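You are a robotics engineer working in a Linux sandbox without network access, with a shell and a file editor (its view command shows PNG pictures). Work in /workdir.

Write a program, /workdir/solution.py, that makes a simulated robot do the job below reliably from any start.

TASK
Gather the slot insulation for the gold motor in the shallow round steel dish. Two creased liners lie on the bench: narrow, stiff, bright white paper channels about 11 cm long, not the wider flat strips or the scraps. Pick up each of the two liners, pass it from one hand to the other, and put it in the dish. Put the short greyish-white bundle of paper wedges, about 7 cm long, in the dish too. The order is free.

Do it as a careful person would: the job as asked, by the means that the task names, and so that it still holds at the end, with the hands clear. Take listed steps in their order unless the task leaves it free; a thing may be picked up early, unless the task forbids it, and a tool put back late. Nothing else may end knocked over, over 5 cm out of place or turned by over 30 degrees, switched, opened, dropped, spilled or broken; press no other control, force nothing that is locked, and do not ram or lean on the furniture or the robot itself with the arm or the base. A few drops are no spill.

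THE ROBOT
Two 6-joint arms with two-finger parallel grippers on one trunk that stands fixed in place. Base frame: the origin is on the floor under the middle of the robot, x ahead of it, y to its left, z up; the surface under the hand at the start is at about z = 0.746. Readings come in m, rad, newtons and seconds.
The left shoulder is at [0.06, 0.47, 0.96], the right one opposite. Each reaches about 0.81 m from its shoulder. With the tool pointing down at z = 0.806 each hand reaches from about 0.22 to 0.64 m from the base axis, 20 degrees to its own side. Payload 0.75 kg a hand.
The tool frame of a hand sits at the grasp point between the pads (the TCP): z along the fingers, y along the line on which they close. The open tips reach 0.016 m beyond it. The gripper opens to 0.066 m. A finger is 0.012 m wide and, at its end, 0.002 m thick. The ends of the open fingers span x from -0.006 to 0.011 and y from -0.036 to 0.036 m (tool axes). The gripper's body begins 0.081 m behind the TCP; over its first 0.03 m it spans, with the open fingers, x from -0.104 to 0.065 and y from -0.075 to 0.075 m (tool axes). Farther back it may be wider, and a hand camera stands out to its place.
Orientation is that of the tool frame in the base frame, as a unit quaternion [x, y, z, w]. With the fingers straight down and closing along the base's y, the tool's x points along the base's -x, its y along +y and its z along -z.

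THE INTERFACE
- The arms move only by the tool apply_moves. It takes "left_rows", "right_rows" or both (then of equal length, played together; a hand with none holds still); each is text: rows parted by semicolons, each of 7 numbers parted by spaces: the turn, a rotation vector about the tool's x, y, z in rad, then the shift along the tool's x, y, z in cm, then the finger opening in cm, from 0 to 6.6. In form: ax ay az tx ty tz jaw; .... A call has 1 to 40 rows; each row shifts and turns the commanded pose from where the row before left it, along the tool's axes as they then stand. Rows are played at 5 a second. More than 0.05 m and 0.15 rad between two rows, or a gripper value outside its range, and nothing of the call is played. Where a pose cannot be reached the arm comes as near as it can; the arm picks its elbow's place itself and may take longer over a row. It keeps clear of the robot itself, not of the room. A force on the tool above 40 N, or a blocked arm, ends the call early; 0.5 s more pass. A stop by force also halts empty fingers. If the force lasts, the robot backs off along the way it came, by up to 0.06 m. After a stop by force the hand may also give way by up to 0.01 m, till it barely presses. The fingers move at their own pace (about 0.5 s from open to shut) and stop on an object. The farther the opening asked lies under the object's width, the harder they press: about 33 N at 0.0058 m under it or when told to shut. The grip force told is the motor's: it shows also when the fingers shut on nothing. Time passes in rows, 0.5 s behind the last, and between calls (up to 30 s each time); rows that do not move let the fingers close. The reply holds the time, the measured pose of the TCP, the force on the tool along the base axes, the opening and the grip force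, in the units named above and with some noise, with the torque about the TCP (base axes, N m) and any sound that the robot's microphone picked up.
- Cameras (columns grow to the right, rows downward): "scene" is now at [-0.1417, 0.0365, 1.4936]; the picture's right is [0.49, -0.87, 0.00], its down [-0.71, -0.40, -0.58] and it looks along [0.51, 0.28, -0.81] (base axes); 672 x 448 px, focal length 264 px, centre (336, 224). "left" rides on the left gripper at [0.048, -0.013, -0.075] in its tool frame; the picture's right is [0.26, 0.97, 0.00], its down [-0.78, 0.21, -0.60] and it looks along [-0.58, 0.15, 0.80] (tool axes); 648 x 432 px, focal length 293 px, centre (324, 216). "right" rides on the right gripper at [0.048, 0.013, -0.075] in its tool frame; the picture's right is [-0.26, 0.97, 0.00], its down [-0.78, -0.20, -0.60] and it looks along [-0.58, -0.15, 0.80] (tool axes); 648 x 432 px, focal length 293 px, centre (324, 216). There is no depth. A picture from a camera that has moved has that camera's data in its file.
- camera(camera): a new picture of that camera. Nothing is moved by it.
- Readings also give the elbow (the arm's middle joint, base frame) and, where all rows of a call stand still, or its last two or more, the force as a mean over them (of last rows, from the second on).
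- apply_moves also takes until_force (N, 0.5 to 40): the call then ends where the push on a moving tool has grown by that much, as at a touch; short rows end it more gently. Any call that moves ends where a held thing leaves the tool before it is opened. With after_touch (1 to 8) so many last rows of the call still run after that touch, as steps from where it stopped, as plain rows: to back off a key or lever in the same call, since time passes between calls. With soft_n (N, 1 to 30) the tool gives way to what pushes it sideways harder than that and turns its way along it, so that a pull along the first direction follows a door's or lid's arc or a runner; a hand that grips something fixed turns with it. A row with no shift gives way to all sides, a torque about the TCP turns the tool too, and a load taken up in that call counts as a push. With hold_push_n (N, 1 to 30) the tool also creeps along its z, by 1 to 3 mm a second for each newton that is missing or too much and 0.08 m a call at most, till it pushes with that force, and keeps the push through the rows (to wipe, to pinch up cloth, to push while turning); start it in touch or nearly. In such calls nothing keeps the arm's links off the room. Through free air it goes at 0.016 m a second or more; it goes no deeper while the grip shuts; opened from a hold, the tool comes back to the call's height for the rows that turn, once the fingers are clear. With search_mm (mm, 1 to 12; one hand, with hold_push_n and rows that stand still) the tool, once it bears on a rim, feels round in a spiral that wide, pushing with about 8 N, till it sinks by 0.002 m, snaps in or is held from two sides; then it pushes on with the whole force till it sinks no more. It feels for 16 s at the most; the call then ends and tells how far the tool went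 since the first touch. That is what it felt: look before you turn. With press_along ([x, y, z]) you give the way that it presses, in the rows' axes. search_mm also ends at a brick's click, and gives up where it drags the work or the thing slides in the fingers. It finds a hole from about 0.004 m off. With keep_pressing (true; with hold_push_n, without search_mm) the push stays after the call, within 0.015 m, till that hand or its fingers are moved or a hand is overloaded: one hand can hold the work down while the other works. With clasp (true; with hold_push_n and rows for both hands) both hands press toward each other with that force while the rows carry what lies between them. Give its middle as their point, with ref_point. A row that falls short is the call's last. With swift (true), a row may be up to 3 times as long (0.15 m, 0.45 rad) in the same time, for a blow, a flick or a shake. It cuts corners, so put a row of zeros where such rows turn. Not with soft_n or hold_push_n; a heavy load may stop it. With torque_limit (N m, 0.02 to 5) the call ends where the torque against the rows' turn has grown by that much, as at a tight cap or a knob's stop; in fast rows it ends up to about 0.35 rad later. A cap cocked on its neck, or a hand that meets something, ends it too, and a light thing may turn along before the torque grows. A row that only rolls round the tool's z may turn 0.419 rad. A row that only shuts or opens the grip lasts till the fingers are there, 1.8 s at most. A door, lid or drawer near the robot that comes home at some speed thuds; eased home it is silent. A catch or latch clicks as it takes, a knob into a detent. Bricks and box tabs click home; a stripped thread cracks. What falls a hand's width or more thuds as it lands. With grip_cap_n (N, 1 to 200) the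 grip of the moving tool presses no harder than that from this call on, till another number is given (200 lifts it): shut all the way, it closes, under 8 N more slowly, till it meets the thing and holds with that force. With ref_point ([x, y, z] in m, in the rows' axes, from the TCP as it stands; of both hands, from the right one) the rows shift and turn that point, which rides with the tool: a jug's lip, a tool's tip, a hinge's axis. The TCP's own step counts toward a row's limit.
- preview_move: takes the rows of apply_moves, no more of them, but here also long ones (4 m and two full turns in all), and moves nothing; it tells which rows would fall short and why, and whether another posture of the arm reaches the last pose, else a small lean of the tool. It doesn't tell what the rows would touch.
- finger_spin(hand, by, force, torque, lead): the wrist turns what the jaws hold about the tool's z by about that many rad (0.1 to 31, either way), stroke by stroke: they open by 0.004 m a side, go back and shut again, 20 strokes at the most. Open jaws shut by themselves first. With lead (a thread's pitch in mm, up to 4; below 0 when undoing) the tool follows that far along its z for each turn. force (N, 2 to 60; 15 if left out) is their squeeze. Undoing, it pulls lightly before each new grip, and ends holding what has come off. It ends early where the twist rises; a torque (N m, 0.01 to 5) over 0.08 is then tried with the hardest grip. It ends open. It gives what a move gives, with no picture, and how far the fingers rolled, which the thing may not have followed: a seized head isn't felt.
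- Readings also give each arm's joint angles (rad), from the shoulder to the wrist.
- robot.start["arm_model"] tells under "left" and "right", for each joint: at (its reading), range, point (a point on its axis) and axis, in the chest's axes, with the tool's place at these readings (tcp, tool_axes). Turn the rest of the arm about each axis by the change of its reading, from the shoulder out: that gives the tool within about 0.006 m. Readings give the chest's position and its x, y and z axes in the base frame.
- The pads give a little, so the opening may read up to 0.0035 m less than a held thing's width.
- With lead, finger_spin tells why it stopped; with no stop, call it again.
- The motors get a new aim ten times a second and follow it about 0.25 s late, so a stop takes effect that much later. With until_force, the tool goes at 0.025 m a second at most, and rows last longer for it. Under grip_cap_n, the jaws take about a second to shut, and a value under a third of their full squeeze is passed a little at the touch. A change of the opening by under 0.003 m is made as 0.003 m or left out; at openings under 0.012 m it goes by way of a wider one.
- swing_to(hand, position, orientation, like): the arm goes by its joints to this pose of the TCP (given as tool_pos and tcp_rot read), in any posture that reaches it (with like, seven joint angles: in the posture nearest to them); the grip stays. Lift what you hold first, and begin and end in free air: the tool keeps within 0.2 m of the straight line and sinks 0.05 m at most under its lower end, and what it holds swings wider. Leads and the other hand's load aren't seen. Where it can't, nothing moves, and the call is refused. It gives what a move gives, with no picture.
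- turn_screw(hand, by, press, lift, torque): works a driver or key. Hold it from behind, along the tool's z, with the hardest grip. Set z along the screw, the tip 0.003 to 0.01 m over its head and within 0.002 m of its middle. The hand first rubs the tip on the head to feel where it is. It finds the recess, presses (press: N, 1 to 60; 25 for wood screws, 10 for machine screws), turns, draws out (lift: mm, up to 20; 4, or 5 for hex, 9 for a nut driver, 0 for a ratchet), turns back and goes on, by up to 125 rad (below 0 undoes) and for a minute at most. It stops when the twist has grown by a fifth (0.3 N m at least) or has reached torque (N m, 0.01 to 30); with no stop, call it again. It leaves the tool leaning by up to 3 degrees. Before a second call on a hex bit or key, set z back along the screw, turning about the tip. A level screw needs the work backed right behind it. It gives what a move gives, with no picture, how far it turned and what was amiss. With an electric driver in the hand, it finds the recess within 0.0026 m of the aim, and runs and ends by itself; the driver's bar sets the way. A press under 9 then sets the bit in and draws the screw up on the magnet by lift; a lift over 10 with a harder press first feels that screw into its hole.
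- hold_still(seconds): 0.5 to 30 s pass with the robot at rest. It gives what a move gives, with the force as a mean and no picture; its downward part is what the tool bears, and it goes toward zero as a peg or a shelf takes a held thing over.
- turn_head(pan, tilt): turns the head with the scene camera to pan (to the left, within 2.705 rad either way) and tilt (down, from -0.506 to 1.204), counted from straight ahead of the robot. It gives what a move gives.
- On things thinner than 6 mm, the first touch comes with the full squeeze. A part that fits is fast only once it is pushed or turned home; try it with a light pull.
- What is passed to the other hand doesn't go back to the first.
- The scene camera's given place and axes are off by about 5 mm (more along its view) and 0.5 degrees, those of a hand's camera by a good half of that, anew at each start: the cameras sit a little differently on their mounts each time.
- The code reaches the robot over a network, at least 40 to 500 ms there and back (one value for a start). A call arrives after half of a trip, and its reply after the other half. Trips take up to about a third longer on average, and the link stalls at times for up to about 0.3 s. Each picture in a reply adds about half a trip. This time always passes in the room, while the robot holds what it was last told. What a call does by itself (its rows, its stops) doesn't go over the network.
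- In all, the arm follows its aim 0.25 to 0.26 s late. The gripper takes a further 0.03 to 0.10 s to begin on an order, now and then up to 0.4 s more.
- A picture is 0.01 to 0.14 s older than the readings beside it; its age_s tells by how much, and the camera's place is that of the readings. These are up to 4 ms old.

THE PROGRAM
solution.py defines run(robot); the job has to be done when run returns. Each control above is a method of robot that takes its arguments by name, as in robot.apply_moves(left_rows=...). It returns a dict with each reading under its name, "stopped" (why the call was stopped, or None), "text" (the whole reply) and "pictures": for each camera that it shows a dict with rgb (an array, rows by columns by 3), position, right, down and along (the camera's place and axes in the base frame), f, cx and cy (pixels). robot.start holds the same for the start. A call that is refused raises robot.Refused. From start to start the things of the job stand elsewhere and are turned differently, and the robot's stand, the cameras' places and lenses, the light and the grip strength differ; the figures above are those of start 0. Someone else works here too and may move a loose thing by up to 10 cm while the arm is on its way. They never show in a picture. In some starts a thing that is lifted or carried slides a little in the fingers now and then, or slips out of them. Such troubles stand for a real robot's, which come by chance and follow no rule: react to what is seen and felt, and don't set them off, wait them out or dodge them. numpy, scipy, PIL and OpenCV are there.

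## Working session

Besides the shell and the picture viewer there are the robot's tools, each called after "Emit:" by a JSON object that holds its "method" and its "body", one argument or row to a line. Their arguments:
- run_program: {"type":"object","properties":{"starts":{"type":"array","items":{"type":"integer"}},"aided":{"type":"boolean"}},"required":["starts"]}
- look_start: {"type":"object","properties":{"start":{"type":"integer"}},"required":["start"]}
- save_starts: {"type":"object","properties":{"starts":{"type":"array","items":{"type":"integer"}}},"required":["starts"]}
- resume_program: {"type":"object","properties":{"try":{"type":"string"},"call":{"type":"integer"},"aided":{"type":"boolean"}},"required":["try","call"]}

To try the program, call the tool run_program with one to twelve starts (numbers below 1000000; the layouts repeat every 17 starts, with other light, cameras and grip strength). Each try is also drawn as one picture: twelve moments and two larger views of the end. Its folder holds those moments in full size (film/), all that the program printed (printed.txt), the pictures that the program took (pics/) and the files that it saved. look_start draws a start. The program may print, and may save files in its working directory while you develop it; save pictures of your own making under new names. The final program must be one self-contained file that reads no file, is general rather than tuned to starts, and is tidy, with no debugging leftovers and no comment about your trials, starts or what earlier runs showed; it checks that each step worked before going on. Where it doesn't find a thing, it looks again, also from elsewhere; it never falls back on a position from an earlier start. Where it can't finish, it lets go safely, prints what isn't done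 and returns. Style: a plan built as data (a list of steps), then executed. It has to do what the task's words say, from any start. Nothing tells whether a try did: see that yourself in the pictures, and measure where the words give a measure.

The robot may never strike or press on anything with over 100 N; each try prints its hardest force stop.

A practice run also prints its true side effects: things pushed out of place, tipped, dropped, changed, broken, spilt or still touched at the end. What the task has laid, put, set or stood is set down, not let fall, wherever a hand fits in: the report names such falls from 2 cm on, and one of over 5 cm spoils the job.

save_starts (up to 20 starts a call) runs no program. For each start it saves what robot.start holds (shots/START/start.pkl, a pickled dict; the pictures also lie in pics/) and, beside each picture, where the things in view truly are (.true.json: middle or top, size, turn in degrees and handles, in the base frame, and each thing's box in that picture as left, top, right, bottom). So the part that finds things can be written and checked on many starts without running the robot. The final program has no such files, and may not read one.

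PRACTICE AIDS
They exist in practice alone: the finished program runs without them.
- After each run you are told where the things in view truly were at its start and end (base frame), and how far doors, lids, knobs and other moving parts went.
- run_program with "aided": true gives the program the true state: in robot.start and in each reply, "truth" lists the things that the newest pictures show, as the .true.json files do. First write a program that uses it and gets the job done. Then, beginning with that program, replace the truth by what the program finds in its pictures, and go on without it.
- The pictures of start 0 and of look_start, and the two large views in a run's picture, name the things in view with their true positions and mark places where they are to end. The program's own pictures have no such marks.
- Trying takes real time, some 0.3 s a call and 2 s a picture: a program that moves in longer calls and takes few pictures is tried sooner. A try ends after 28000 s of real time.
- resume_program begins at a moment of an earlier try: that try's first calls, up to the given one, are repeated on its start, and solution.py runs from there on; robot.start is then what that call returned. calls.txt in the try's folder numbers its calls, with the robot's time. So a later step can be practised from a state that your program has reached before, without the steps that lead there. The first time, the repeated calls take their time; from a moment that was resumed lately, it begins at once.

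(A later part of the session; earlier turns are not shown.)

```bash
cd /workdir && cat src/00_head* src/70_steps* src/80_plan*
```

```text
"""Gathers two creased slot liners and a bundle of wedges in the steel dish.

The head camera finds the things. Every grasp, hand-over and set-down is then steered by fitting
the thing's outline in the pictures of the hand that acts, since the arms' readings are only rough.
"""
import re
from contextlib import suppress
from copy import copy, deepcopy
from dataclasses import dataclass
from functools import cache
from itertools import product
from operator import itemgetter
from typing import Callable, NamedTuple

import cv2
import numpy as np
from numpy.linalg import inv, norm
from scipy.ndimage import map_coordinates, maximum_filter1d
from scipy.optimize import least_squares
from scipy.spatial.distance import cdist
from scipy.spatial.transform import Rotation

# Lengths are in m, angles in rad and forces in N.

# The interface's limits, the gripper, and the plate that carries both arms, with the room to keep from it.
ROW_SHIFT, ROW_TURN, CALL_ROWS = 0.048, 0.145, 40
FULL_OPENING, GRIP_FORCE = 0.066, 16
FINGER_TIP = np.array([0.0025, 0.0, 0.016])
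PLATE_FRONT, PLATE_SIDE, PLATE_TOP = 0.1755, 0.58, 0.833
PLATE_GUARD, PLATE_ROOM = 0.008, 0.02

# The soft joints: how far each trails its command, the least move that counts, and how fast each may go.
FRICTION_LEAD = np.array([0.003, 0.004, 0.005, 0.004, 0.004, 0.004])
USUAL_SAG = np.array([0.0, 0.028, 0.007, 0.0, 0.0, 0.0])
MOST_LEAD = np.array([0.012, 0.085, 0.04, 0.025, 0.03, 0.025])
JOINT_SLACK = np.array([0.001, 0.001, 0.0015, 0.004, 0.003, 0.006])
JOINT_PACE = np.array([0.05, 0.05, 0.07, 0.1, 0.09, 0.09])
TOOL_PLAY = 0.001

# The elbow: when it is nearly straight, the joints' friction reads as a force that can stop a move.
LEAST_BEND, STRETCHED_BEND, EASY_BEND = 0.25, 0.58, 0.9
FOLDING_JOINTS = np.array([0, -0.7, 1, 0, -0.3, 0])

# Feeling for a surface.
TOUCH_STEP, TOUCH_FORCE, HARD_TOUCH, USUAL_DRAG, MOST_LAG = 0.003, 3.5, 9.0, 5.5, 0.03

# Where the hands wait, how they arch over the bench, and the room that they keep on the way.
HOME_OFFSET, ASIDE_YAW = (0.27, 0.0, 0.12), 0.8
LIFTING_JOINTS = np.array([(0, 1, 0, 0, 0, 0), (0, 1, 0, 0, -1, 0)])
LIFT, TRAVEL_ROOM, CLUTTER_HEIGHT, CAN_DOUBT, LIGHT_ALLOWANCE = 0.1, 0.04, 0.03, 0.012, 0.008

# Searching: the bench's height till it is measured, and how far from the dish or its last place a thing may be.
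ROUGH_BENCH, WORK_RADIUS, MOST_STRAY = 0.75, 0.3, 0.2
HEAD_VIEW_DOUBT, HAND_VIEW_DOUBT = 0.008, 0.05

# The pictures: the least rise over two pixels at an edge, and the shares of an outline that have to show.
EDGE_RISE = 8
LEAST_SUPPORT, MID_AIR_SUPPORT, SURE_SUPPORT, CLEAR_SUPPORT = 0.55, 0.62, 0.72, 0.85

# Planning: what detours, repeated poses and a stretched arm cost, and how often to try.
DETOUR_COST, RETRY_COST, STRETCH_COST = 7.0, 1.0, 25.0
MOST_PLANS, MOST_TRIES, TRIES_IN_HOLD = 16, 4, 3


class Setback(Exception):
    """A step did not work out; the plan has to be made anew."""


# ---------------------------------------------------------------- finding the things

def head_view(scene, pan, tilt):
    scene.link.call("turn_head", pan=pan, tilt=tilt)
    return View(scene.link.picture("scene"))


def views_of_bench(scene):
    """Views from ever more places: the head's, also to each side past that arm, then the hands'."""
    yield head_view(scene, 0.0, 0.95)
    yield from (arm.view() for arm in scene.arms if arm.load)
    side = scene.link.robot.start["head pan, tilt"][0] if scene.dish is None else scene.middle[1]
    arms = sorted(scene.arms, key=lambda arm: -arm.outward * side)
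    for arm in arms:
        arm.home = arm.aside
        go_home(scene, arm)
        yield head_view(scene, 0.75 * arm.outward, 0.8)
    for arm, turn in product(arms, (np.pi, 1.5, -1.5)):
        if not arm.load:
            x, y = scene.middle - arm.chain.shoulder[:2]
            travel(scene, arm, pose(arm.chain.shoulder, (0, 0, np.arctan2(y, x))) @ lying((0.4, 0, 0.04), turn))
            view = arm.view()
            go_home(scene, arm)
            yield view


def count_near(place, others):
    return sum(gap(place, other)[0] < 0.035 for other in others)


def assign(scene, shape, places):
    """Gives the places seen to the things of a shape that are sought, each as near as can be to where it was."""
    def strayed(thing, place):
        return 0.0 if thing.pose is None else gap(thing.pose, place)[0]

    taken = [thing.pose for thing in scene.loose() if thing.found]
    pairs = [(0.02 * rank + strayed(thing, place), place, thing)
             for rank, place in enumerate(places) if count_near(place, scene.tried) < MOST_TRIES
             for thing in scene.loose() if thing.shape is shape and strayed(thing, place) < MOST_STRAY]
    for _, place, thing in sorted(pairs, key=itemgetter(0)):
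        if not thing.found and not count_near(place, taken):
            thing.pose, thing.found = place, True
            scene.bench_points.append(carry(place, shape.points))
            taken.append(place)


def survey(scene):
    """Finds the dish, the can and whatever is still to be gathered.

    A liner on the robot's plate stays known while a hand is still to try for it.
    What left a hand over the dish, and isn't beside it, is in it.
    """
    loaded, dish = any(arm.load for arm in scene.arms), None
    for thing in scene.loose():
        thing.found = thing.on_ledge and count_near(thing.pose, scene.tried) < MOST_TRIES
    for index, view in enumerate(views_of_bench(scene)):
        patches = pale_patches(view, scene.bench)
        dish = dish_among(patches, view, scene.bench, scene.dish) if dish is None else dish
        if dish is None:
            continue
        scene.dish = lying(dish[:3, 3], 0)
        scene.bench_points.append(dish[:3, 3])
        can = None if loaded or view.arm else find_can(view, scene.bench, dish)
        scene.can = scene.can if can is None else can
        for shape in LINER, BUNDLE:
            assign(scene, shape, bars_among(patches, view, shape, dish))
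        for thing in scene.loose():
            if not thing.found and thing.pose is not None and gap(thing.pose, dish)[0] < DISH.rim_radius:
                thing.pose, thing.in_dish = pose((0, 0, -thing.shape.half[2])), True
        note("survey", index, "dish", scene.dish[:3, 3] * 1e3, "can", scene.can is not None and scene.can * 1e3, *[t.pose[:2, 3] * 1e3 if t.found else None for t in scene.loose()])  #DEV
        if loaded or all(thing.found for thing in scene.loose()) and (scene.can is not None or index >= 2):
            return
    if dish is None:
        raise Setback("the dish was not found")


# ---------------------------------------------------------------- the steps

def travel(scene, arm, target):
    scene.goals.append((arm, target))
    arm.follow(scene.path(arm, target))
    note("travel", arm.side, "arch", scene.arch, "off", (arm.tool - target)[:3, 3] * 1e3, np.degrees(arm.posture))  #DEV


def go_home(scene, arm):
    if not arm.load:
        arm.opening = FULL_OPENING
    if gap(arm.tool, arm.home)[0] > 0.03:
        travel(scene, arm, arm.home)
        arm.swing(arm.home)


def get_ready(scene):
    """Takes both arms out of the head's view, and measures how their cameras sit."""
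    for arm in scene.arms:
        arm.view(scene.link.robot.start["pictures"][arm.side])
        arm.swing(arm.home)
        arm.view()


def aim(track, relative):
    """The reading at which the true tool stands at `relative` on a tracked thing."""
    return track.pose @ relative @ inv(track.skew)


def reached(arm, track):
    """Where the true tool stands on a tracked thing."""
    return inv(track.pose) @ arm.tool @ track.skew


def look(arm, track):
    """Adds a view to a track, and insists that the thing is where it was."""
    reach, swing = (0.012, 0.04) if track.matches else (0.055, 0.2)
    view = arm.view()
    if arm.load:
        view.hide(carry(inv(arm.load.grip), arm.load.shape.points), 8)
    seen = track.add(view, reach, swing * (track.shape is not DISH))
    if not seen or track.shape is LINER_BACK and track.support < MID_AIR_SUPPORT:
        raise Setback(f"the {track.shape.name} is not where the {arm.side} hand looked for it")
    return view


def take_hold(arm, thing, grip):
    """Notes how the shut fingers hold a thing: they have centred it and squared it to themselves."""
    note("closed", arm.side, arm.width * 1e3, arm.link.readings[f"{arm.side}_grip_force"])  #DEV
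    if not arm.holds(thing.shape):
        raise Setback(f"the {arm.side} hand missed the {thing.shape.name}")
    along, _, depth = carry(grip, FINGER_TIP)
    lean = np.arctan2(-grip[2, 0], grip[2, 2])
    thing.grip = shifted(pinch(along * np.sign(grip[1, 1]), 0, lean), (0, 0, depth))
    arm.load, arm.setbacks_in_hold = thing, 0


def check_hold(arm):
    if not arm.holds(arm.load.shape):
        raise Setback(f"the {arm.load.shape.name} has left the {arm.side} hand")


def look_at_load(arm):
    """Sees how a liner lies in the fingers by now, as it may have slid. The bundle has room to spare."""
    check_hold(arm)
    thing = arm.load
    if thing.shape is LINER:
        view = arm.view()
        view.anchor = np.eye(4)
        shape = LINER_BACK if thing.passed_to is arm else LINER
        track = Track(shape, inv(thing.grip), (0.008, 0.0003, 0.003), (0.04, 0.08, 0.02), skew_doubt=0.003)
        if track.add(view, 0.012) and track.support > SURE_SUPPORT:
            thing.grip = inv(track.pose)


def hover(scene, arm, thing, grip, opening):
    """Brings a hand over a thing that lies free, and begins to follow the thing by that hand's camera."""
    scene.tried.append(thing.pose)
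    travel(scene, arm, thing.pose @ grip @ FAR_LOOK)
    track = Track(thing.shape, thing.pose, (0.02, 0.02, 0.012), (0.03, 0.025, 0.1))
    look(arm, track)
    if thing.shape is BUNDLE and track.overrun() > 0.3:
        scene.tried += [thing.pose] * MOST_TRIES
        thing.pose, thing.found = None, False
        raise Setback(f"this is too long to be the {BUNDLE.name}")
    arm.opening = opening
    arm.settle(aim(track, grip @ NEAR_LOOK), tolerance=0.006)
    look(arm, track)
    thing.pose = track.pose
    return track


def go_down(arm, track, grip):
    """Lowers the fingers to a pose on a tracked thing, and anew if they have come down off it.

    Once they are down, only open fingers leave a good view of it.
    """
    height = track.shape.half[2]
    down = pose((0, 0, -overhang(track.shape, grip, arm.opening))) @ grip
    for _ in range(3):
        arm.settle(raised(aim(track, down), 0.03), tolerance=0.006)
        arm.sink(aim(track, down), 2 * height + 0.006)
        look(arm, track)
        arm.lower(aim(track, down))
        if arm.opening:
            look(arm, track)
        note("touch", (reached(arm, track) - down)[:3, 3] * 1e3, "grip", np.degrees(turn_between(np.eye(4), grip)))  #DEV
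        if (np.abs(reached(arm, track) - down)[:3, 3] < (0.005, 0.4 * PICK_ROOM, height)).all():
            return


def draw_nearer(scene, arm, thing):
    """Puts the finger tips down behind a liner that lies too far out to be pinched, and slides it nearer."""
    grip = required(grip_to_rake(scene, arm, thing), "draw the liner nearer")
    go_down(arm, hover(scene, arm, thing, grip, opening=0.0), grip)
    arm.line(shifted(arm.tool, rake_pull(arm, thing)), pace=0.004)
    arm.view()  #DEV
    arm.line(raised(arm.tool, LIFT))
    go_home(scene, arm)


def pick_up(scene, arm, thing, destination):
    """Homes in on a thing, goes down around it, grips, draws it clear of the robot's plate and lifts."""
    shape, what = thing.shape, f"pick up the {thing.shape.name}"
    grip = required(grip_to_pick(scene, arm, thing, destination), what)
    track = hover(scene, arm, thing, grip, opening=2 * shape.half[1] + PICK_ROOM)
    grip = required(grip_to_pick(scene, arm, thing, destination, grip, track.skew), what)
    go_down(arm, track, grip)
    if thing.on_ledge:
        arm.settle(raised(aim(track, grip), TIP_CLEARANCE), FREE_TOLERANCE, tries=7)
    elif shape is LINER:
        scene.bench = track.pose[2, 3] - shape.half[2]
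    note("set", (reached(arm, track) - grip)[:3, 3] * 1e3)  #DEV
    arm.grip(0.0)
    for _ in range(5):
        if arm.width > 2 * shape.half[1] + 0.002:
            arm.play([raised(arm.command, 0.002)] * 4)
    take_hold(arm, thing, reached(arm, track))
    scene.tried.pop()
    under_plate = PLATE_FRONT + PLATE_ROOM - carry(track.pose, shape.points)[:, 0].min()
    if under_plate > 0 and not thing.on_ledge:
        arm.line(shifted(arm.tool, (under_plate, 0, 0.005)), pace=0.008)
    arm.line(raised(arm.tool, LIFT), pace=0.015)
    check_hold(arm)


def check_offer(giver):
    """A liner that has rolled in the fingers reads narrower and may spring out at a touch; that hold is given up."""
    check_hold(giver)
    if giver.width < FIRM_WIDTH and giver.setbacks_in_hold < TRIES_IN_HOLD:
        giver.setbacks_in_hold = TRIES_IN_HOLD - 1
        raise Setback(f"the liner has rolled in the {giver.side} hand")


def face_offer(scene, taker, offered, grip):
    """Brings a hand before a liner that is held out, and begins to follow it; anew if it shows only in part."""
    travel(scene, taker, offered @ grip @ TAKER_LOOK)
    for _ in range(2):
        track = Track(LINER_BACK, offered, (0.02, 0.02, 0.02), (0.07, 0.07, 0.07))
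        look(taker, track)
        if track.support > CLEAR_SUPPORT:
            break
        taker.line(aim(track, grip @ TAKER_LOOK))
    return track


def hand_over(scene, taker, thing):
    """The giver holds a liner out; the taker homes in on its middle and grips; the giver lets go."""
    giver = scene.other(taker)
    grip = required(grip_to_take(scene, taker, thing), "take the liner over")
    place = required(place_to_meet(scene, giver, thing, grip), "hand the liner over")
    note("meet", place[:3, 3] * 1e3, np.degrees(heading(place)), "lean", np.degrees(np.arcsin(-grip[2, 0])))  #DEV
    travel(scene, giver, place @ thing.grip)
    check_offer(giver)
    track = face_offer(scene, taker, giver.tool @ inv(thing.grip) @ OVERTURN, grip)
    taker.opening = 2 * LINER.half[1] + TAKE_ROOM
    for stage, tolerance in (NEAR_LOOK, 0.005), (np.eye(4), 0.002):
        taker.settle(aim(track, grip @ stage), tolerance)
        look(taker, track)
    taker.settle(aim(track, grip), FREE_TOLERANCE, tries=7)
    check_offer(giver)
    note("take", (inv(aim(track, grip)) @ taker.tool)[:3, 3] * 1e3, np.degrees(turn_between(aim(track, grip), taker.tool)))  #DEV
    taker.grip(0.0)
    take_hold(taker, thing, reached(taker, track))
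    giver.load, thing.passed_to = None, taker
    giver.grip(2 * LINER.half[1] + TAKE_ROOM)
    giver.line(giver.tool @ BACK_OFF)
    go_home(scene, giver)
    check_hold(taker)


def release(scene, arm):
    """Opens just enough to let the load go, and takes the hand away."""
    arm.load = None
    arm.grip(arm.width + RELEASE_ROOM)
    arm.line(raised(arm.tool, LIFT), pace=0.012)
    arm.view()  #DEV
    go_home(scene, arm)


def home_in(arm, track, place):
    """Brings the load down to a place on a tracked thing, or till the hand touches. Tells where it got to."""
    thing = arm.load
    look(arm, track)
    look_at_load(arm)
    arm.settle(raised(aim(track, place @ thing.grip), 0.07), tolerance=0.005)
    for height in 0.035, 0.018:
        look(arm, track)
        arm.sink(aim(track, place @ thing.grip), height)
    arm.lower(aim(track, place @ thing.grip))
    check_hold(arm)
    note("placed", (reached(arm, track) @ inv(thing.grip))[:3, 3] * 1e3, "wanted", place[:3, 3] * 1e3, np.degrees(arm.posture))  #DEV
    return (reached(arm, track) @ inv(thing.grip))[:3, 3]


def put_in_dish(scene, arm, thing):
    """Homes in on the dish by the hand's camera, lowers the thing till the hand touches, and lets go."""
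    shape = thing.shape
    place = required(place_in_dish(scene, arm, thing), f"put the {shape.name} in the dish")
    travel(scene, arm, vantage(scene, arm, scene.dish @ place @ thing.grip, DISH_LOOK))
    track = Track(DISH, scene.dish, (0.02, 0.02, 0.012), (0.02, 0.02, 0.001))
    middle = home_in(arm, track, place)
    scene.dish = lying(track.pose[:3, 3], 0)
    if norm(middle - place[:3, 3]) > 0.018:
        raise Setback(f"the {shape.name} did not get down into the dish")
    resting = carry(place, shape.points)[:, 2].max() - shape.half[2]
    thing.pose, thing.in_dish = pose((*place[:2, 3], resting), (0, 0, heading(place))), True
    release(scene, arm)


def lay_on_bench(scene, arm, thing, picker):
    """Lays a held thing back on the bench, within the reach of the hand that is to pick it up."""
    place = required(place_on_bench(scene, arm, thing, picker), f"lay the {thing.shape.name} down")
    note("lay", place[:3, 3] * 1e3, np.degrees(heading(place)))  #DEV
    travel(scene, arm, raised(place @ thing.grip, LIFT))
    arm.sink(place @ thing.grip, 0.03)
    arm.lower(raised(place @ thing.grip, -0.03))
    thing.pose = place
    release(scene, arm)


def lay_on_ledge(scene, arm, thing):
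    """Lays a liner on the robot's plate, for when no part of the bench is within both hands' reach."""
    place = required(place_on_ledge(scene, arm, thing), f"lay the {thing.shape.name} down")
    travel(scene, arm, raised(place @ thing.grip, LIFT))
    edge = lying((PLATE_FRONT, 0, PLATE_TOP), 0)
    x, _, z = home_in(arm, Track(LEDGE, edge, (0.015, 0.001, 0.005), (0.005, 0.005, 0.02)), inv(edge) @ place)
    if x > -0.7 * LEDGE_INSET or z < -0.012:
        raise Setback("the liner did not get onto the robot's plate")
    thing.pose = place
    release(scene, arm)


def confirm(scene):
    """Looks over the bench once more: what lies close beside the dish has not been gathered after all."""
    view = next(views_of_bench(scene))
    patches = pale_patches(view, scene.bench)
    dish = dish_among(patches, view, scene.bench, scene.dish)
    dish = scene.dish if dish is None else dish
    for shape in LINER, BUNDLE:
        gathered = [thing for thing in scene.things if thing.shape is shape]
        for place in bars_among(patches, view, shape, dish) if all(thing.in_dish for thing in gathered) else ():
            if gap(place, dish)[0] < MOST_STRAY:
                gathered[-1].pose, gathered[-1].in_dish = place, False
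                raise Setback(f"a {shape.name} lies beside the dish")


def back_off(scene, arm):
    """Takes a hand straight away from its work, opening it first if it is empty."""
    if not arm.load:
        arm.grip(max(arm.opening, arm.width + RELEASE_ROOM))
    if arm.tool[2, 2] < -0.5:
        ground = PLATE_TOP if arm.tool[0, 3] < PLATE_FRONT + 0.06 else scene.bench
        arm.play([raised(arm.command, height) for height in np.arange(0, ground + LIFT - arm.tool[2, 3], 0.015)])
    elif not arm.load:
        arm.line(arm.tool @ BACK_OFF)
    arm.swing(arm.command)


def fold_in(scene, arm):
    """Bends a stretched elbow, where there is room, in as many brisk moves as it takes."""
    for _ in range(MOST_TRIES):
        folded = arm.chain.place(arm.posture + (EASY_BEND - arm.posture[2]) * FOLDING_JOINTS)[0]
        if arm.posture[2] > STRETCHED_BEND or scene.risk(arm, folded, arm.width) == np.inf:
            return
        with suppress(Setback):
            arm.swing(folded)


def withdraw(scene):
    """After a setback: notes what has been dropped, frees empty hands and takes them out of the way."""
    scene.link.call("hold_still", seconds=1.0)
    for arm in scene.arms:
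        arm.setbacks_in_hold += 1
        if arm.load and not arm.holds(arm.load.shape):
            arm.load.pose, arm.load = lying((*arm.tool[:2, 3], scene.bench), 0), None
    for arm in sorted(scene.arms, key=lambda arm: bool(arm.load)):
        with suppress(Setback):
            back_off(scene, arm)
        fold_in(scene, arm)
        if not arm.load:
            go_home(scene, arm)


# ---------------------------------------------------------------- the plan

class Step(NamedTuple):
    action: Callable
    arguments: tuple = ()


# For each action that moves a thing: what chooses its pose, and which of the thing's poses that is.
CHOOSERS = {
    draw_nearer: (place_nearer, "pose"),
    pick_up: (grip_to_pick, "grip"),
    hand_over: (grip_to_take, "grip"),
    put_in_dish: (place_in_dish, "pose"),
    lay_on_bench: (place_on_bench, "pose"),
    lay_on_ledge: (place_on_ledge, "pose"),
}


def ways_to_fetch(scene, arm, thing, destination):
    """Each way to get a thing into a hand: straight, or after it has been laid or drawn within reach."""
    helper, straight = scene.other(arm), [Step(pick_up, (arm, thing, destination))]
    by_bench = [Step(pick_up, (helper, thing, None)), Step(lay_on_bench, (helper, thing, arm))]
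    by_ledge = [Step(pick_up, (helper, thing, place_on_ledge)), Step(lay_on_ledge, (helper, thing))]
    yield 0.0, straight
    yield 2 * DETOUR_COST, [Step(draw_nearer, (arm, thing))] + straight
    if not thing.passed_to:
        yield DETOUR_COST, by_bench + straight
        yield 3 * DETOUR_COST, by_ledge + straight
        yield 3.5 * DETOUR_COST, [Step(draw_nearer, (helper, thing))] + by_ledge + straight


def ways_to_gather(scene, thing):
    """Each way to get a thing into the dish, with what its detours cost. A liner is never passed back."""
    for arm in [thing.passed_to] if thing.passed_to else scene.arms:
        put = Step(put_in_dish, (arm, thing))
        if thing.shape is BUNDLE or thing.passed_to:
            for cost, steps in ways_to_fetch(scene, arm, thing, place_in_dish):
                yield cost / 2, steps + [put]
        if thing.shape is LINER:
            for cost, steps in ways_to_fetch(scene, scene.other(arm), thing, None):
                yield cost + 2 * DETOUR_COST * bool(thing.passed_to), steps + [Step(hand_over, (arm, thing)), put]


def best_way(scene, thing):
    """The cheapest way for a thing from where it is now, found by following it from choice to choice.

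    There is none for a hold that keeps leading to setbacks, so that the thing is laid down and taken anew.
    """
    def foresee(steps):
        before, total = (thing.pose, thing.grip), 0.0
        for action, arguments in steps[:-1] or steps:
            chooser, outcome = CHOOSERS[action]
            cost, chosen = chooser(scene, *arguments)
            total += cost
            if chosen is None:
                break
            setattr(thing, outcome, chosen)
        thing.pose, thing.grip = before
        return total

    holder, ways = scene.holder(thing), ways_to_gather(scene, thing)
    if holder and holder.setbacks_in_hold == TRIES_IN_HOLD:
        return Choice()
    if holder:
        ways = [(cost, rest) for cost, (first, *rest) in ways if first.action is pick_up and holder in first.arguments]
    return cheapest(ways, foresee)


def laying_down(scene):
    """The steps that empty the hands safely."""
    return [Step(lay_on_bench, (arm, arm.load, arm)) if place_on_bench(scene, arm, arm.load, arm).cost < np.inf
            else Step(lay_on_ledge, (arm, arm.load)) for arm in scene.arms if arm.load]


def make_plan(scene):
    """The steps for all that can be done now: what is in a hand or on the plate first, the bundle last.

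    What is drawn nearer, or laid down for want of a way on, has to be found anew, so the plan ends there.
    """
    remaining, plan = copy(scene), []
    while pending := [thing for thing in remaining.things if thing.found and not thing.in_dish]:
        ways = {thing: best_way(remaining, thing) for thing in pending}
        first = min(pending, key=lambda thing: (not scene.holder(thing), ways[thing].option is None,
                                                not thing.on_ledge, thing.shape is BUNDLE, ways[thing].cost))
        note("plan", scene.things.index(first), ways[first].cost)  #DEV
        if scene.holder(first) and not ways[first].option:
            return laying_down(scene)
        plan += ways[first].option or []
        remaining.things = [thing for thing in remaining.things if thing is not first]
    return next((plan[:index + 1] for index, step in enumerate(plan) if step.action is draw_nearer), plan)


def execute(scene, plan):
    """Carries out a plan up to its first setback; tells whether it got through."""
    for step in plan:
        note(f"{scene.link.readings['time_s']:.0f}s", step.action.__name__, *[getattr(a, "side", None) or scene.things.index(a) for a in step.arguments[:2]])  #DEV
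        scene.goals = []
        try:
            step.action(scene, *step.arguments)
        except Setback as setback:
            print(f"Setback in {step.action.__name__}: {setback}")
            note("SETBACK", setback)  #DEV
            scene.shunned += scene.goals
            return False
    return True


def report(scene):
    undone = [f"a {thing.shape.name} is not in the dish" for thing in scene.things if not thing.in_dish]
    undone += ["a liner was not passed over" for thing in scene.things if thing.shape is LINER and not thing.passed_to]
    print(f"Not done: {'; '.join(undone)}." if undone else "Both liners and the wedge bundle are in the dish.")


def run(robot):
    scene = Scene(robot)
    smooth, idle_rounds = execute(scene, [Step(get_ready)]), 0
    for _ in range(MOST_PLANS):
        smooth = execute(scene, [Step(withdraw)] * (not smooth) + [Step(survey)])
        if smooth:
            plan = make_plan(scene)
            idle_rounds = 0 if plan else idle_rounds + 1
            smooth = execute(scene, plan + [Step(confirm)])
        if idle_rounds == 2 or smooth and all(thing.in_dish for thing in scene.things):
            break
    if not smooth:
        execute(scene, [Step(withdraw)])
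        execute(scene, laying_down(scene))
    report(scene)
```

View /workdir/runs/065_start560518/film.png

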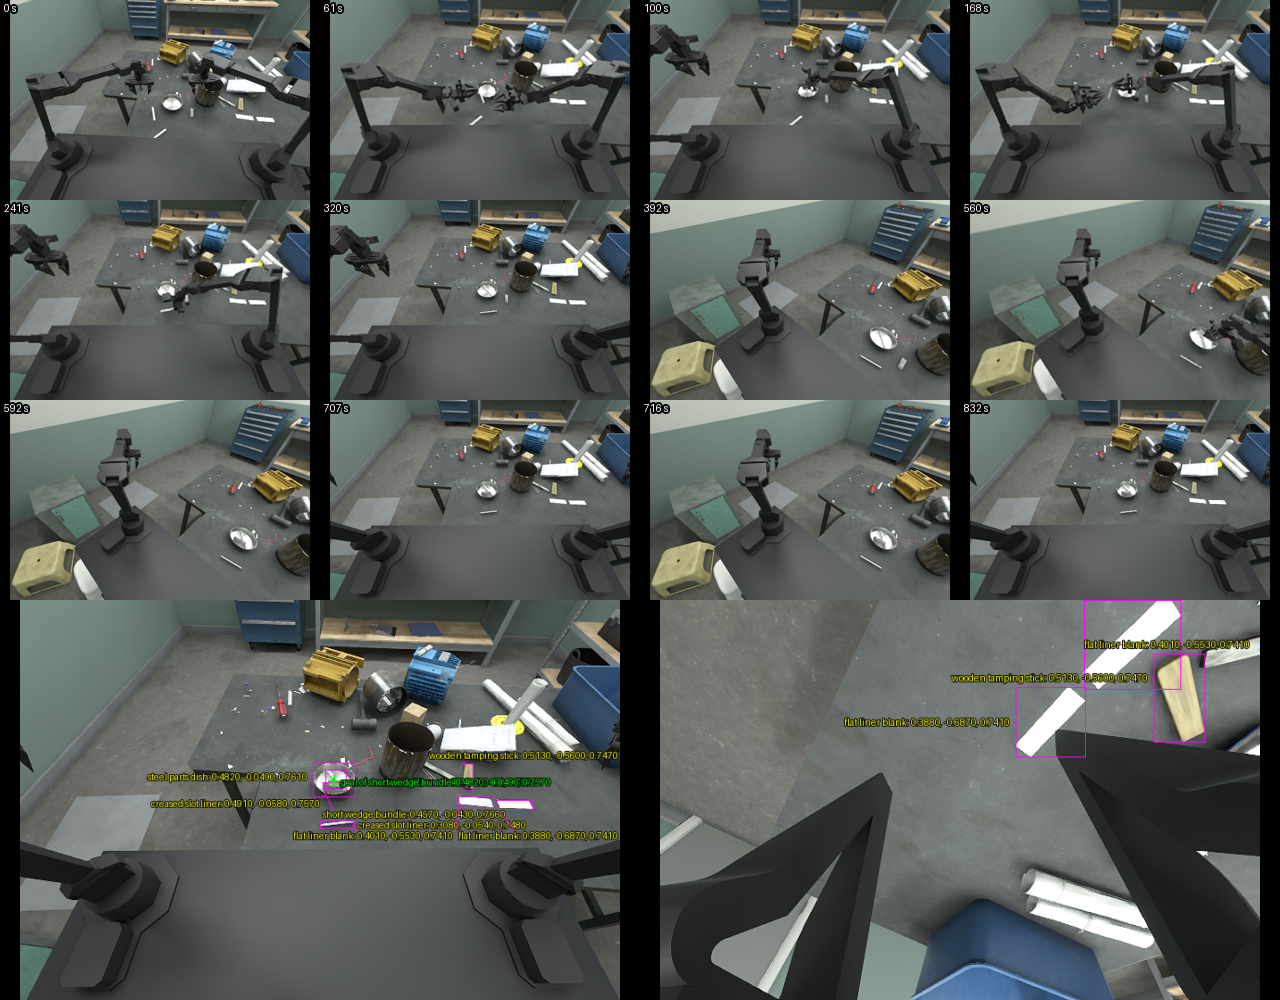

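```bash
cd /workdir && cat runs/065_start560518/printed.txt; cut -c1-200 runs/065_start560518/calls.txt | sed -n 60,150p
```

```text
Setback in hand_over: the liner is not where the left hand looked for it
Setback in hand_over: the liner has rolled in the right hand
Setback in pick_up: the liner is not where the left hand looked for it
Setback in pick_up: the liner is not where the left hand looked for it
Setback in pick_up: the liner is not where the left hand looked for it
Setback in pick_up: the liner is not where the left hand looked for it
Not done: a liner is not in the dish; a liner was not passed over.
60 135.1 s apply_moves
61 136.3 s apply_moves
62 137.6 s apply_moves
63 138.8 s apply_moves
64 140.1 s apply_moves
65 141.3 s apply_moves
66 141.4 s camera
67 144.1 s apply_moves
68 146.5 s apply_moves
69 153.7 s apply_moves
70 161.6 s apply_moves
71 161.7 s camera
72 168.1 s apply_moves
73 168.2 s camera
74 171.3 s apply_moves
75 171.5 s camera
76 174.7 s hold_still
77 175.9 s apply_moves
78 177.6 s apply_moves
79 178.4 s swing_to
80 186.3 s apply_moves
81 187.2 s swing_to
82 188.0 s swing_to
83 189.2 s turn_head
84 189.3 s camera
85 191.1 s camera
86 200.7 s apply_moves
87 202.8 s apply_moves
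88 203.6 s swing_to
89 205.3 s turn_head
90 205.4 s camera
91 220.0 s apply_moves
92 221.4 s apply_moves
93 223.0 s hold_still
94 224.1 s apply_moves
95 224.9 s swing_to
96 225.8 s swing_to
97 227.4 s turn_head
98 227.5 s camera
99 235.7 s apply_moves
100 238.1 s apply_moves
101 239.4 s apply_moves
102 240.6 s apply_moves
103 241.9 s apply_moves
104 243.1 s apply_moves
105 244.3 s apply_moves
106 245.6 s apply_moves
107 246.8 s apply_moves
108 248.1 s apply_moves
109 249.8 s apply_moves
110 251.0 s apply_moves
111 252.3 s apply_moves
112 253.5 s apply_moves
113 256.4 s apply_moves
114 265.0 s apply_moves
115 266.5 s apply_moves
116 267.3 s swing_to
117 268.4 s turn_head
118 268.6 s camera
119 271.3 s turn_head
120 271.4 s camera
121 281.5 s apply_moves
122 281.6 s camera
123 284.1 s hold_still
124 285.1 s apply_moves
125 286.0 s swing_to
126 291.6 s apply_moves
127 292.5 s swing_to
128 293.6 s apply_moves
129 294.4 s swing_to
130 295.5 s turn_head
131 295.6 s camera
132 306.6 s apply_moves
133 306.7 s camera
134 309.1 s hold_still
135 310.2 s apply_moves
136 311.0 s swing_to
137 316.5 s apply_moves
138 317.3 s swing_to
139 318.4 s apply_moves
140 319.2 s swing_to
141 320.4 s turn_head
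142 320.5 s camera
143 333.2 s apply_moves
144 333.4 s camera
145 337.0 s apply_moves
146 337.2 s camera
147 339.2 s hold_still
148 340.3 s apply_moves
149 341.7 s apply_moves
150 342.6 s swing_to
```

```bash
cd /workdir && cat src/10_* src/20_* src/30_*
```

```text
# ---------------------------------------------------------------- geometry

def pose(position=(0, 0, 0), turn=(0, 0, 0)):
    """A 4 x 4 transform from a position and a rotation vector."""
    result = np.eye(4)
    result[:3, :3] = cv2.Rodrigues(np.array(turn, float))[0]
    result[:3, 3] = position
    return result


def frame(position, axes):
    """A 4 x 4 transform from a position and its three axes, as columns."""
    u, _, vt = np.linalg.svd(axes)
    result = pose(position)
    result[:3, :3] = u @ vt
    return result


def camera_pose(picture):
    return frame(picture["position"], np.column_stack([picture[axis] for axis in ("right", "down", "along")]))


def carry(transform, points):
    return np.asarray(points) @ transform[:3, :3].T + transform[:3, 3]


def shifted(transform, offset):
    return pose(offset) @ transform


def raised(transform, height):
    return shifted(transform, (0, 0, height))


def turn_between(a, b):
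    return Rotation.from_matrix(a[:3, :3].T @ b[:3, :3]).as_rotvec()


def gap(a, b):
    """The distance and the angle between two poses."""
    return norm(b[:3, 3] - a[:3, 3]), norm(turn_between(a, b))


def blend(a, b, share):
    return shifted(a @ pose(turn=turn_between(a, b) * share), (b[:3, 3] - a[:3, 3]) * share)


def eased(count):
    """Shares of a move, row by row, that begin and end slowly."""
    s = np.arange(1, count + 1) / count
    return s * s * (3 - 2 * s)


def lying(position, yaw):
    """The pose of a thing that lies level: x along its length, z down."""
    return pose(position, (0, 0, yaw)) @ pose(turn=(np.pi, 0, 0))


def heading(transform):
    return np.arctan2(transform[1, 0], transform[0, 0])


def box_distance(points, half):
    beyond = np.abs(points) - half
    return norm(np.maximum(beyond, 0), axis=-1) + np.minimum(beyond.max(axis=-1), 0)


# ---------------------------------------------------------------- the arms

class Link:
    """The robot together with its newest readings."""

    def __init__(self, robot):
        self.robot = robot
        self.readings = dict(robot.start)

    def call(self, name, **arguments):
        try:
            reply = getattr(self.robot, name)(**arguments)
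        except self.robot.Refused as refusal:
            raise Setback(f"{name} was refused: {refusal}") from refusal
        self.readings.update(reply)
        return reply

    def picture(self, camera):
        return self.call("camera", camera=camera)["pictures"][camera]


class Chain:
    """Kinematics of an arm. A posture is: yaw, upper arm's pitch, elbow's bend, roll, pitch, roll."""

    def __init__(self, start, side):
        model = start["arm_model"][side]
        chest = frame(start["chest position"], np.array(start["chest axes"]).T)
        points = carry(chest, model["point"])
        tool = chest @ frame(model["tcp"], np.array(model["tool_axes"]).T)
        self.shoulder = points[1]
        self.upper = norm(points[3] - points[1])
        self.fore = norm(points[5] - points[3])
        self.flange = pose((norm(tool[:3, 3] - points[5]), 0, 0), (0, np.pi / 2, 0))
        moving = [0, 1, 3, 4, 5, 6]
        at = np.array(model["at"])[moving]
        offsets = (self.postures(tool)[int(at[4] < 0)] - at) * (0, 1, 1, 0, 0, 0)
        self.low, self.high = np.array(model["range"])[moving].T + offsets
        self.low[2] = LEAST_BEND

    def place(self, posture):
        """The tool's pose, the elbow and the wrist in a posture."""
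        yaw, pitch, bend, twist, nod, roll = posture
        elbow = pose(self.shoulder, (0, 0, yaw)) @ pose(turn=(0, pitch, 0)) @ pose((self.upper, 0, 0), (0, bend, 0))
        wrist = elbow @ pose((self.fore, 0, 0), (twist, 0, 0))
        tool = wrist @ pose(turn=(0, nod, 0)) @ pose(turn=(roll, 0, 0)) @ self.flange
        return tool, elbow[:3, 3], wrist[:3, 3]

    def reaches(self, tool):
        """Whether the arm is long enough for a pose."""
        return norm(tool[:3, 3] - tool[:3, 2] * self.flange[0, 3] - self.shoulder) < self.upper + self.fore

    def postures(self, tool):
        """Both elbow-up postures that come nearest to a pose, whatever the joints' ranges."""
        wrist = tool @ inv(self.flange)
        x, y, z = wrist[:3, 3] - self.shoulder
        cosine = (x * x + y * y + z * z - self.upper ** 2 - self.fore ** 2) / (2 * self.upper * self.fore)
        cosine = np.clip(cosine, -1, 1)
        yaw, bend = np.arctan2(y, x), np.arccos(cosine)
        pitch = np.arctan2(-z, np.hypot(x, y)) - np.arctan2(self.fore * np.sin(bend), self.upper + self.fore * cosine)
        m = (pose(turn=(0, 0, yaw)) @ pose(turn=(0, pitch + bend, 0))).T @ wrist
        nod = np.arccos(np.clip(m[0, 0], -1, 1))
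        return [np.array([yaw, pitch, bend, np.arctan2(s * m[1, 0], -s * m[2, 0]), s * nod,
                          np.arctan2(s * m[0, 1], s * m[0, 2])]) for s in (1, -1)]

    @staticmethod
    def levers(posture):
        """How strongly the arm's weight bears on each joint, compared with a middling posture."""
        upper, fore = np.cos(posture[1]), np.cos(posture[1] + posture[2])
        return np.array([1, max(0.85 * upper + 0.65 * fore, 0.3), max(1.2 * fore, 0.5), 1, 1, 1])

    def spare(self, posture):
        """How far the nearest joint is from the end of its range."""
        return min((posture - self.low).min(), (self.high - posture).min())

    def solve(self, tool, near=None, spare=0.0):
        """The posture for a pose, with the forearm twisted least from `near`; None if out of reach."""
        if not self.reaches(tool):
            return None
        twist = 0.0 if near is None else near[3]
        best = min(self.postures(tool), key=lambda posture: abs(posture[3] - twist))
        return best if self.spare(best) >= spare else None


class Arm:
    """Moves one arm. Each joint trails its command by friction, so the command leads by as much."""

    def __init__(self, link, side):
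        self.link, self.side = link, side
        self.chain = Chain(link.robot.start, side)
        self.command = self.tool
        self.opening = FULL_OPENING
        self.sag = {1: np.zeros(6), -1: -USUAL_SAG}
        self.mount = inv(self.tool) @ camera_pose(link.robot.start["pictures"][side])
        self.mount_error, self.mount_support = np.zeros(3), 0.3
        self.outward = np.sign(self.chain.shoulder[1])
        self.ahead, self.aside = (pose(self.chain.shoulder, (0, 0, self.outward * yaw)) @ lying(HOME_OFFSET, np.pi)
                                  for yaw in (0, ASIDE_YAW))
        self.home = self.ahead
        self.drags = [USUAL_DRAG] * 2
        self.load, self.setbacks_in_hold = None, 0

    @property
    def tool(self):
        readings = self.link.readings
        return pose(readings[f"{self.side}_tool_pos"], Rotation.from_quat(readings[f"{self.side}_tcp_rot"]).as_rotvec())

    @property
    def width(self):
        return self.link.readings[f"{self.side}_grip_width"]

    @property
    def lift(self):
        return self.link.readings[f"{self.side}_ft_force"][2]

    @property
    def posture(self):
        return self.posture_at(self.tool)

    def posture_at(self, tool):
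        """The posture for a pose close by, with the wrist bent the way it is now."""
        return self.chain.postures(tool)[int(self.link.readings[f"{self.side}_joint angles"][5] < 0)]

    def play(self, poses, **options):
        """Sends the commanded pose through these poses, one row each where a row allows it."""
        rows, ends, last = [], [], self.command
        for target in poses:
            distance, angle = gap(last, target)
            count, first = int(max(distance / ROW_SHIFT, angle / ROW_TURN)) + 1, last
            for index in range(1, count + 1):
                end = blend(first, target, index / count)
                numbers = [*turn_between(last, end), *(inv(last) @ end)[:3, 3] * 100, self.opening * 100]
                rows.append(" ".join(f"{number:.6f}" for number in numbers))
                ends.append(end)
                last = end
        for first in range(0, len(rows), CALL_ROWS):
            part = slice(first, first + CALL_ROWS)
            reply = self.link.call("apply_moves", **{f"{self.side}_rows": "; ".join(rows[part])}, **options)
            cut_short = re.search(r"out of reach.*?row (\d+)", reply["text"])
            self.command = ends[part][int(cut_short[1]) - 1 if cut_short else -1]
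            distance, angle = gap(self.tool, ends[part][-1])
            if reply["stopped"] or distance > 0.07 or angle > 0.2:
                self.command = self.tool
                raise Setback(reply["stopped"] or f"the {self.side} arm fell short")

    def follow(self, postures):
        """Goes through these postures and learns how far each joint trailed."""
        begin = self.posture
        lead = np.clip(self.posture_at(self.command) - begin, -MOST_LEAD, MOST_LEAD)
        anchor, way, poses = begin, np.zeros(6), []
        for posture in postures:
            moves = np.abs(posture - anchor) > JOINT_SLACK
            way = np.where(moves, np.sign(posture - anchor), way)
            anchor = np.where(moves, posture, anchor)
            sag = np.where(way > 0, self.sag[1], self.sag[-1]) * self.chain.levers(posture)
            lead = np.where(way == 0, lead, way * FRICTION_LEAD + sag)
            poses.append(self.chain.place(posture + lead)[0])
        self.play(poses + poses[-1:])
        reached = self.posture
        short = postures[-1] - reached
        telling = (np.abs(lead + short) < MOST_LEAD) & ((np.abs(reached - begin) > 2 * JOINT_SLACK) | (way * short > 0))
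        for sign, sag in self.sag.items():
            sag += 0.7 * short / self.chain.levers(reached) * (telling & (way == sign))

    def line(self, target, pace=0.025):
        """Moves the tool straight to a pose, by about `pace` metres a row."""
        begin, postures = self.tool, [self.posture]
        distance, angle = gap(begin, target)
        for share in eased(int(max(distance / pace, angle / 0.08)) + 2):
            postures.append(self.chain.solve(blend(begin, target, share), postures[-1], spare=-0.1))
            if postures[-1] is None:
                raise Setback(f"the {self.side} hand does not reach that far")
        self.follow(postures[1:])

    def settle(self, target, tolerance, tries=4):
        """Moves to a pose till the readings show it there, within one tolerance or one for each of the tool's axes."""
        for _ in range(tries):
            if norm((inv(target) @ self.tool)[:3, 3] / tolerance) > 1:
                self.line(target, pace=0.012)

    def swing(self, target):
        """Goes to a pose given outright, after which the commanded pose is known exactly."""
        reply = self.link.call("swing_to", hand=self.side, position=target[:3, 3].tolist(),
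                               orientation=Rotation.from_matrix(target[:3, :3]).as_quat().tolist())
        self.command = self.tool if reply["stopped"] else target
        if reply["stopped"]:
            raise Setback(reply["stopped"])

    def sink(self, target, height):
        """Goes down to `height` over a pose. No joint turns away from that pose, as reversing is inexact."""
        begin = self.posture
        stop, goal = (self.posture_at(raised(target, over)) for over in (height, 0))
        stop = stop.clip(np.minimum(begin, goal), np.maximum(begin, goal))
        stop += (goal - stop) * (1 - height / max(self.chain.place(stop)[0][2, 3] - target[2, 3], height))
        rows = int(gap(self.tool, raised(target, height))[0] / 0.012) + 2
        self.follow([begin + share * (stop - begin) for share in eased(rows)])

    def lower(self, target):
        """Sinks in small steps to a pose, or till the hand stops following and feels more than friction.

        Where the arm is stiff, the last step presses hard and is taken back.
        """
        lag, free_sag = 0.0, deepcopy(self.sag)
        while (height := self.tool[2, 3] - target[2, 3]) > 0.001 and lag < MOST_LAG:
            step = min(height, TOUCH_STEP)
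            self.sink(raised(target, -TOUCH_STEP), height - step + TOUCH_STEP)
            sunk = height + target[2, 3] - self.tool[2, 3]
            if sunk > 0.7 * step:
                self.drags, lag, free_sag = self.drags[-8:] + [self.lift], 0.0, deepcopy(self.sag)
            elif self.lift > np.median(self.drags) + TOUCH_FORCE:
                break
            else:
                lag += step
        self.sag = free_sag
        if self.lift > np.median(self.drags) + HARD_TOUCH:
            self.play([raised(self.command, TOUCH_STEP)])
        note("lower", (self.tool - target)[:3, 3] * 1e3, "lag", lag * 1e3, "Fz", self.lift, np.median(self.drags))  #DEV

    def grip(self, opening):
        self.opening = min(opening, FULL_OPENING)
        self.play([self.command] * 2, grip_cap_n=GRIP_FORCE)

    def holds(self, shape):
        """Whether the fingers press on something as wide as this shape."""
        pressing = self.opening == 0 and self.link.readings[f"{self.side}_grip_force"] > 1
        return pressing and -0.005 < self.width - 2 * shape.half[1] < 0.004

    def view(self, picture=None):
        """A view from the hand's camera, whose mount is measured as soon as a picture allows."""
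        picture = picture or self.link.picture(self.side)
        if self.mount_support < 0.8 and self.opening == FULL_OPENING:
            error, support = measure_mount(View(picture, self), self)
            note("mount", self.side, error * 1e3, support)  #DEV
            if support > self.mount_support:
                self.mount_error, self.mount_support = error, support
        return View(picture, self)


# ---------------------------------------------------------------- shapes

class Bar:
    """A pale prism, with its length along x and its middle as origin."""

    def __init__(self, name, size, bevel, roughness, whiteness):
        self.name, self.half, self.roughness, self.whiteness = name, np.array(size) / 2, roughness, whiteness
        self.size_doubt, self.girth_axes = np.array([0.01, 0.03]) * roughness, (0, 1, 1)
        _, y, z = self.half
        quarter = np.array([(y, z - bevel[1]), (y - bevel[0], z)])
        self.section = np.vstack([quarter, quarter[::-1] * (-1, 1), -quarter, quarter[::-1] * (1, -1)])
        self.points = np.array(list(product(np.linspace(-1, 1, 9), (-1, 0, 1), (-1, 1)))) * self.half

    def outline(self, eye):
        """Points and tangents on the two upper rims and on what `eye` sees of the ends, and the part of each."""
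        edges = np.roll(self.section, -1, axis=0) - self.section
        facing = ((eye[1:] - self.section) * edges[:, ::-1] * (1, -1)).sum(axis=1) > 0
        first = np.argmax(facing & ~np.roll(facing, 1))
        ring = self.section[(first + np.arange(9)) % 8]
        front, back = ring[:facing.sum() + 1], ring[facing.sum():]
        end = self.half[0] if eye[0] > 0 else -self.half[0]
        along = np.linspace(-0.9, 0.9, 16) * end
        parts = [(np.c_[along, np.tile(rim, (16, 1))], np.tile((1.0, 0, 0), (16, 1))) for rim in self.section[[4, 7]]]
        for x, chain in [(-end, front), (end, front)] + [(end, back)] * int(abs(eye[0]) > self.half[0]):
            run = np.r_[0, np.cumsum(norm(np.diff(chain, axis=0), axis=1))]
            at = np.linspace(0.25, 0.75, 6) * run[-1]
            points = np.c_[np.full(6, x), np.interp(at, run, chain[:, 0]), np.interp(at, run, chain[:, 1])]
            parts.append((points, np.tile(points[-1] - points[0], (6, 1))))
        points, tangents = map(np.vstack, zip(*parts))
        return points, tangents, np.minimum(np.arange(len(points)) // 16, 2)


class Face:
    """The flat wall of a liner that is held out. It looks broader where the bevel beside it is lit alike."""

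    name, roughness, size_doubt, girth_axes = "liner", 1.0, (0.005, 0.06), (0, 1, 0)
    half = np.array([0.114, 0.013, 0.0068]) / 2

    def outline(self, eye):
        """Points and tangents on the two creases and the two ends, and the part that each belongs to.

        Where `eye` looks into the channel, the end of the wall behind shows as well.
        """
        sides = [(x, y, -1) for y in (-1, 1) for x in np.linspace(-0.9, 0.9, 16)]
        ends = [(x, y, -1) for x in (-1, 1) for y in np.linspace(-0.6, 0.6, 8)]
        if eye[0] - self.half[0] > -0.3 * eye[2]:
            ends += [(1, y, 1) for y in np.linspace(-0.6, 0.6, 5)]
        tangents = np.repeat(np.eye(3)[:2], (len(sides), len(ends)), axis=0)
        return (sides + ends) * self.half, tangents, np.minimum(np.arange(len(tangents)) // 16, 2)


class Dish:
    """The dish, with the middle of its floor as origin and z down."""

    name, roughness, size_doubt, girth_axes = "dish", 1.5, (0.015, 0.045), (0, 0, 1)
    floor_radius, rim_radius, depth, floor_height = 0.0615, 0.0745, 0.029, 0.013

    def outline(self, eye):
        """Points and tangents on the rim and on what shows of the floor's edge, and the part that each belongs to."""
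        angles = np.linspace(0, 2 * np.pi, 80, endpoint=False)
        ring = np.c_[np.cos(angles), np.sin(angles), np.zeros(80)]
        floor = ring[::2] * self.floor_radius
        at_rim = floor + (eye - floor) * self.depth / max(-eye[2], self.depth)
        points = np.vstack([ring * self.rim_radius - (0, 0, self.depth - 0.001),
                            floor[norm(at_rim[:, :2], axis=1) < self.rim_radius - 0.012]])
        return points, np.cross((0, 0, 1), points), np.minimum(np.arange(len(points)) // 20, 4)

    def wall_distance(self, points):
        height = np.clip(-points[:, 2], 0, self.depth)
        radius = self.floor_radius + (self.rim_radius - 0.002 - self.floor_radius) * np.sqrt(height / self.depth)
        return np.hypot(norm(points[:, :2], axis=1) - radius, points[:, 2] + height) - 0.001


class Ledge:
    """The dark front face of the robot's plate, with the middle of its upper edge as origin and z down."""

    name, roughness, size_doubt, girth_axes = "edge of the robot's plate", 1.0, (0.01, 0.015), (0, 1, 1)
    height = 0.065

    def outline(self, eye):
        """Points and tangents on the lower and the fainter upper edge, and the part that each belongs to."""
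        points = [(0, y, z) for z, count in ((self.height, 48), (0, 16)) for y in np.linspace(-0.16, 0.16, count)]
        return np.array(points), np.tile((0, 1.0, 0), (64, 1)), np.arange(64) // 24


LINER = Bar("liner", (0.112, 0.015, 0.0074), bevel=(0.002, 0.0012), roughness=1.0, whiteness=0.98)
BUNDLE = Bar("wedge bundle", (0.068, 0.021, 0.014), bevel=(0.002, 0.003), roughness=2.5, whiteness=0.72)
LINER_BACK, DISH, LEDGE = Face(), Dish(), Ledge()
CAN_RADIUS, CAN_HEIGHT = 0.079, 0.17


def finger_points(opening):
    """Corners of the two fingers' cross-sections, from the tips up, in the tool frame."""
    return np.array([[FINGER_TIP + (x, side * (opening / 2 + thick), -h)
                      for h in (0, 0.015, 0.03, 0.04, 0.05, 0.065, 0.08)
                      for x in (-0.005 - 0.3 * h, 0.005 + 0.2 * h if h < 0.06 else 0.024)
                      for thick in (min(0.11 * h, 0.006), min(0.0025 + 0.48 * h, 0.026))] for side in (-1, 1)])


def finger_edges(opening):
    """Points and tangents on the edges of the two finger tips as their own camera sees them."""
    points, tangents = [], []
    for side in (-1, 1):
        corners = np.array([(0.0115, 0.0128, -0.006), (0.0071, 0.0033, 0.016), (0.0071, 0.0005, 0.016),
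                            (-0.0027, 0.0004, 0.016), (-0.0158, 0.0041, -0.02)])
        corners[:, 1] = side * (corners[:, 1] + opening / 2)
        for a, b in corners[[(0, 1), (2, 3), (3, 4)]]:
            points.append(a + np.linspace(0.15, 0.85, 10)[:, None] * (b - a))
            tangents.append(np.tile((b - a) * side, (10, 1)))
    return np.vstack(points), np.vstack(tangents)
```

```bash
cd /workdir && ls runs/065_start560518/pics/*.png | xargs -n1 basename | tr '\n' ' '; python3 - <<'E'
import cv2,numpy as np
d='runs/065_start560518/pics/'
n=['070_right','073_right','076_right','085_right','091_left','094_left','096_left','108_right','150_left']
ims=[cv2.imread(d+x+'.png') for x in n]
for i,x in zip(ims,n): cv2.putText(i,x,(5,20),0,0.7,(0,255,255),2)
cv2.imwrite('pics/v.png',np.vstack([np.hstack(ims[i:i+3]) for i in (0,3,6)]))
E
```

```text
000_left.png 000_right.png 000_scene.png 002_left.png 004_right.png 007_scene.png 010_left.png 012_left.png 016_left.png 021_left.png 030_right.png 034_right.png 036_right.png 048_right.png 049_right.png 051_right.png 054_right.png 070_right.png 073_right.png 076_right.png 085_right.png 091_left.png 094_left.png 096_left.png 107_scene.png 108_right.png 114_scene.png 123_scene.png 146_scene.png 148_scene.png 150_left.png 160_scene.png 162_left.png 172_scene.png 174_left.png 176_left.png 187_scene.png 189_left.png 199_scene.png 201_scene.png 205_scene.png 207_right.png 212_right.png 216_right.png 222_left.png 229_left.png 235_left.png 242_right.png 244_right.png 247_right.png 257_right.png 262_right.png 264_right.png 267_right.png 278_scene.png 280_scene.png 282_scene.png 284_scene.png 286_right.png 290_right.png 295_right.png 300_left.png 307_left.png 313_left.png 319_scene.png 321_scene.png 323_scene.png 325_scene.png 327_right.png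 331_right.png 336_right.png 341_left.png 347_left.png 354_left.png 359_scene.png 
```

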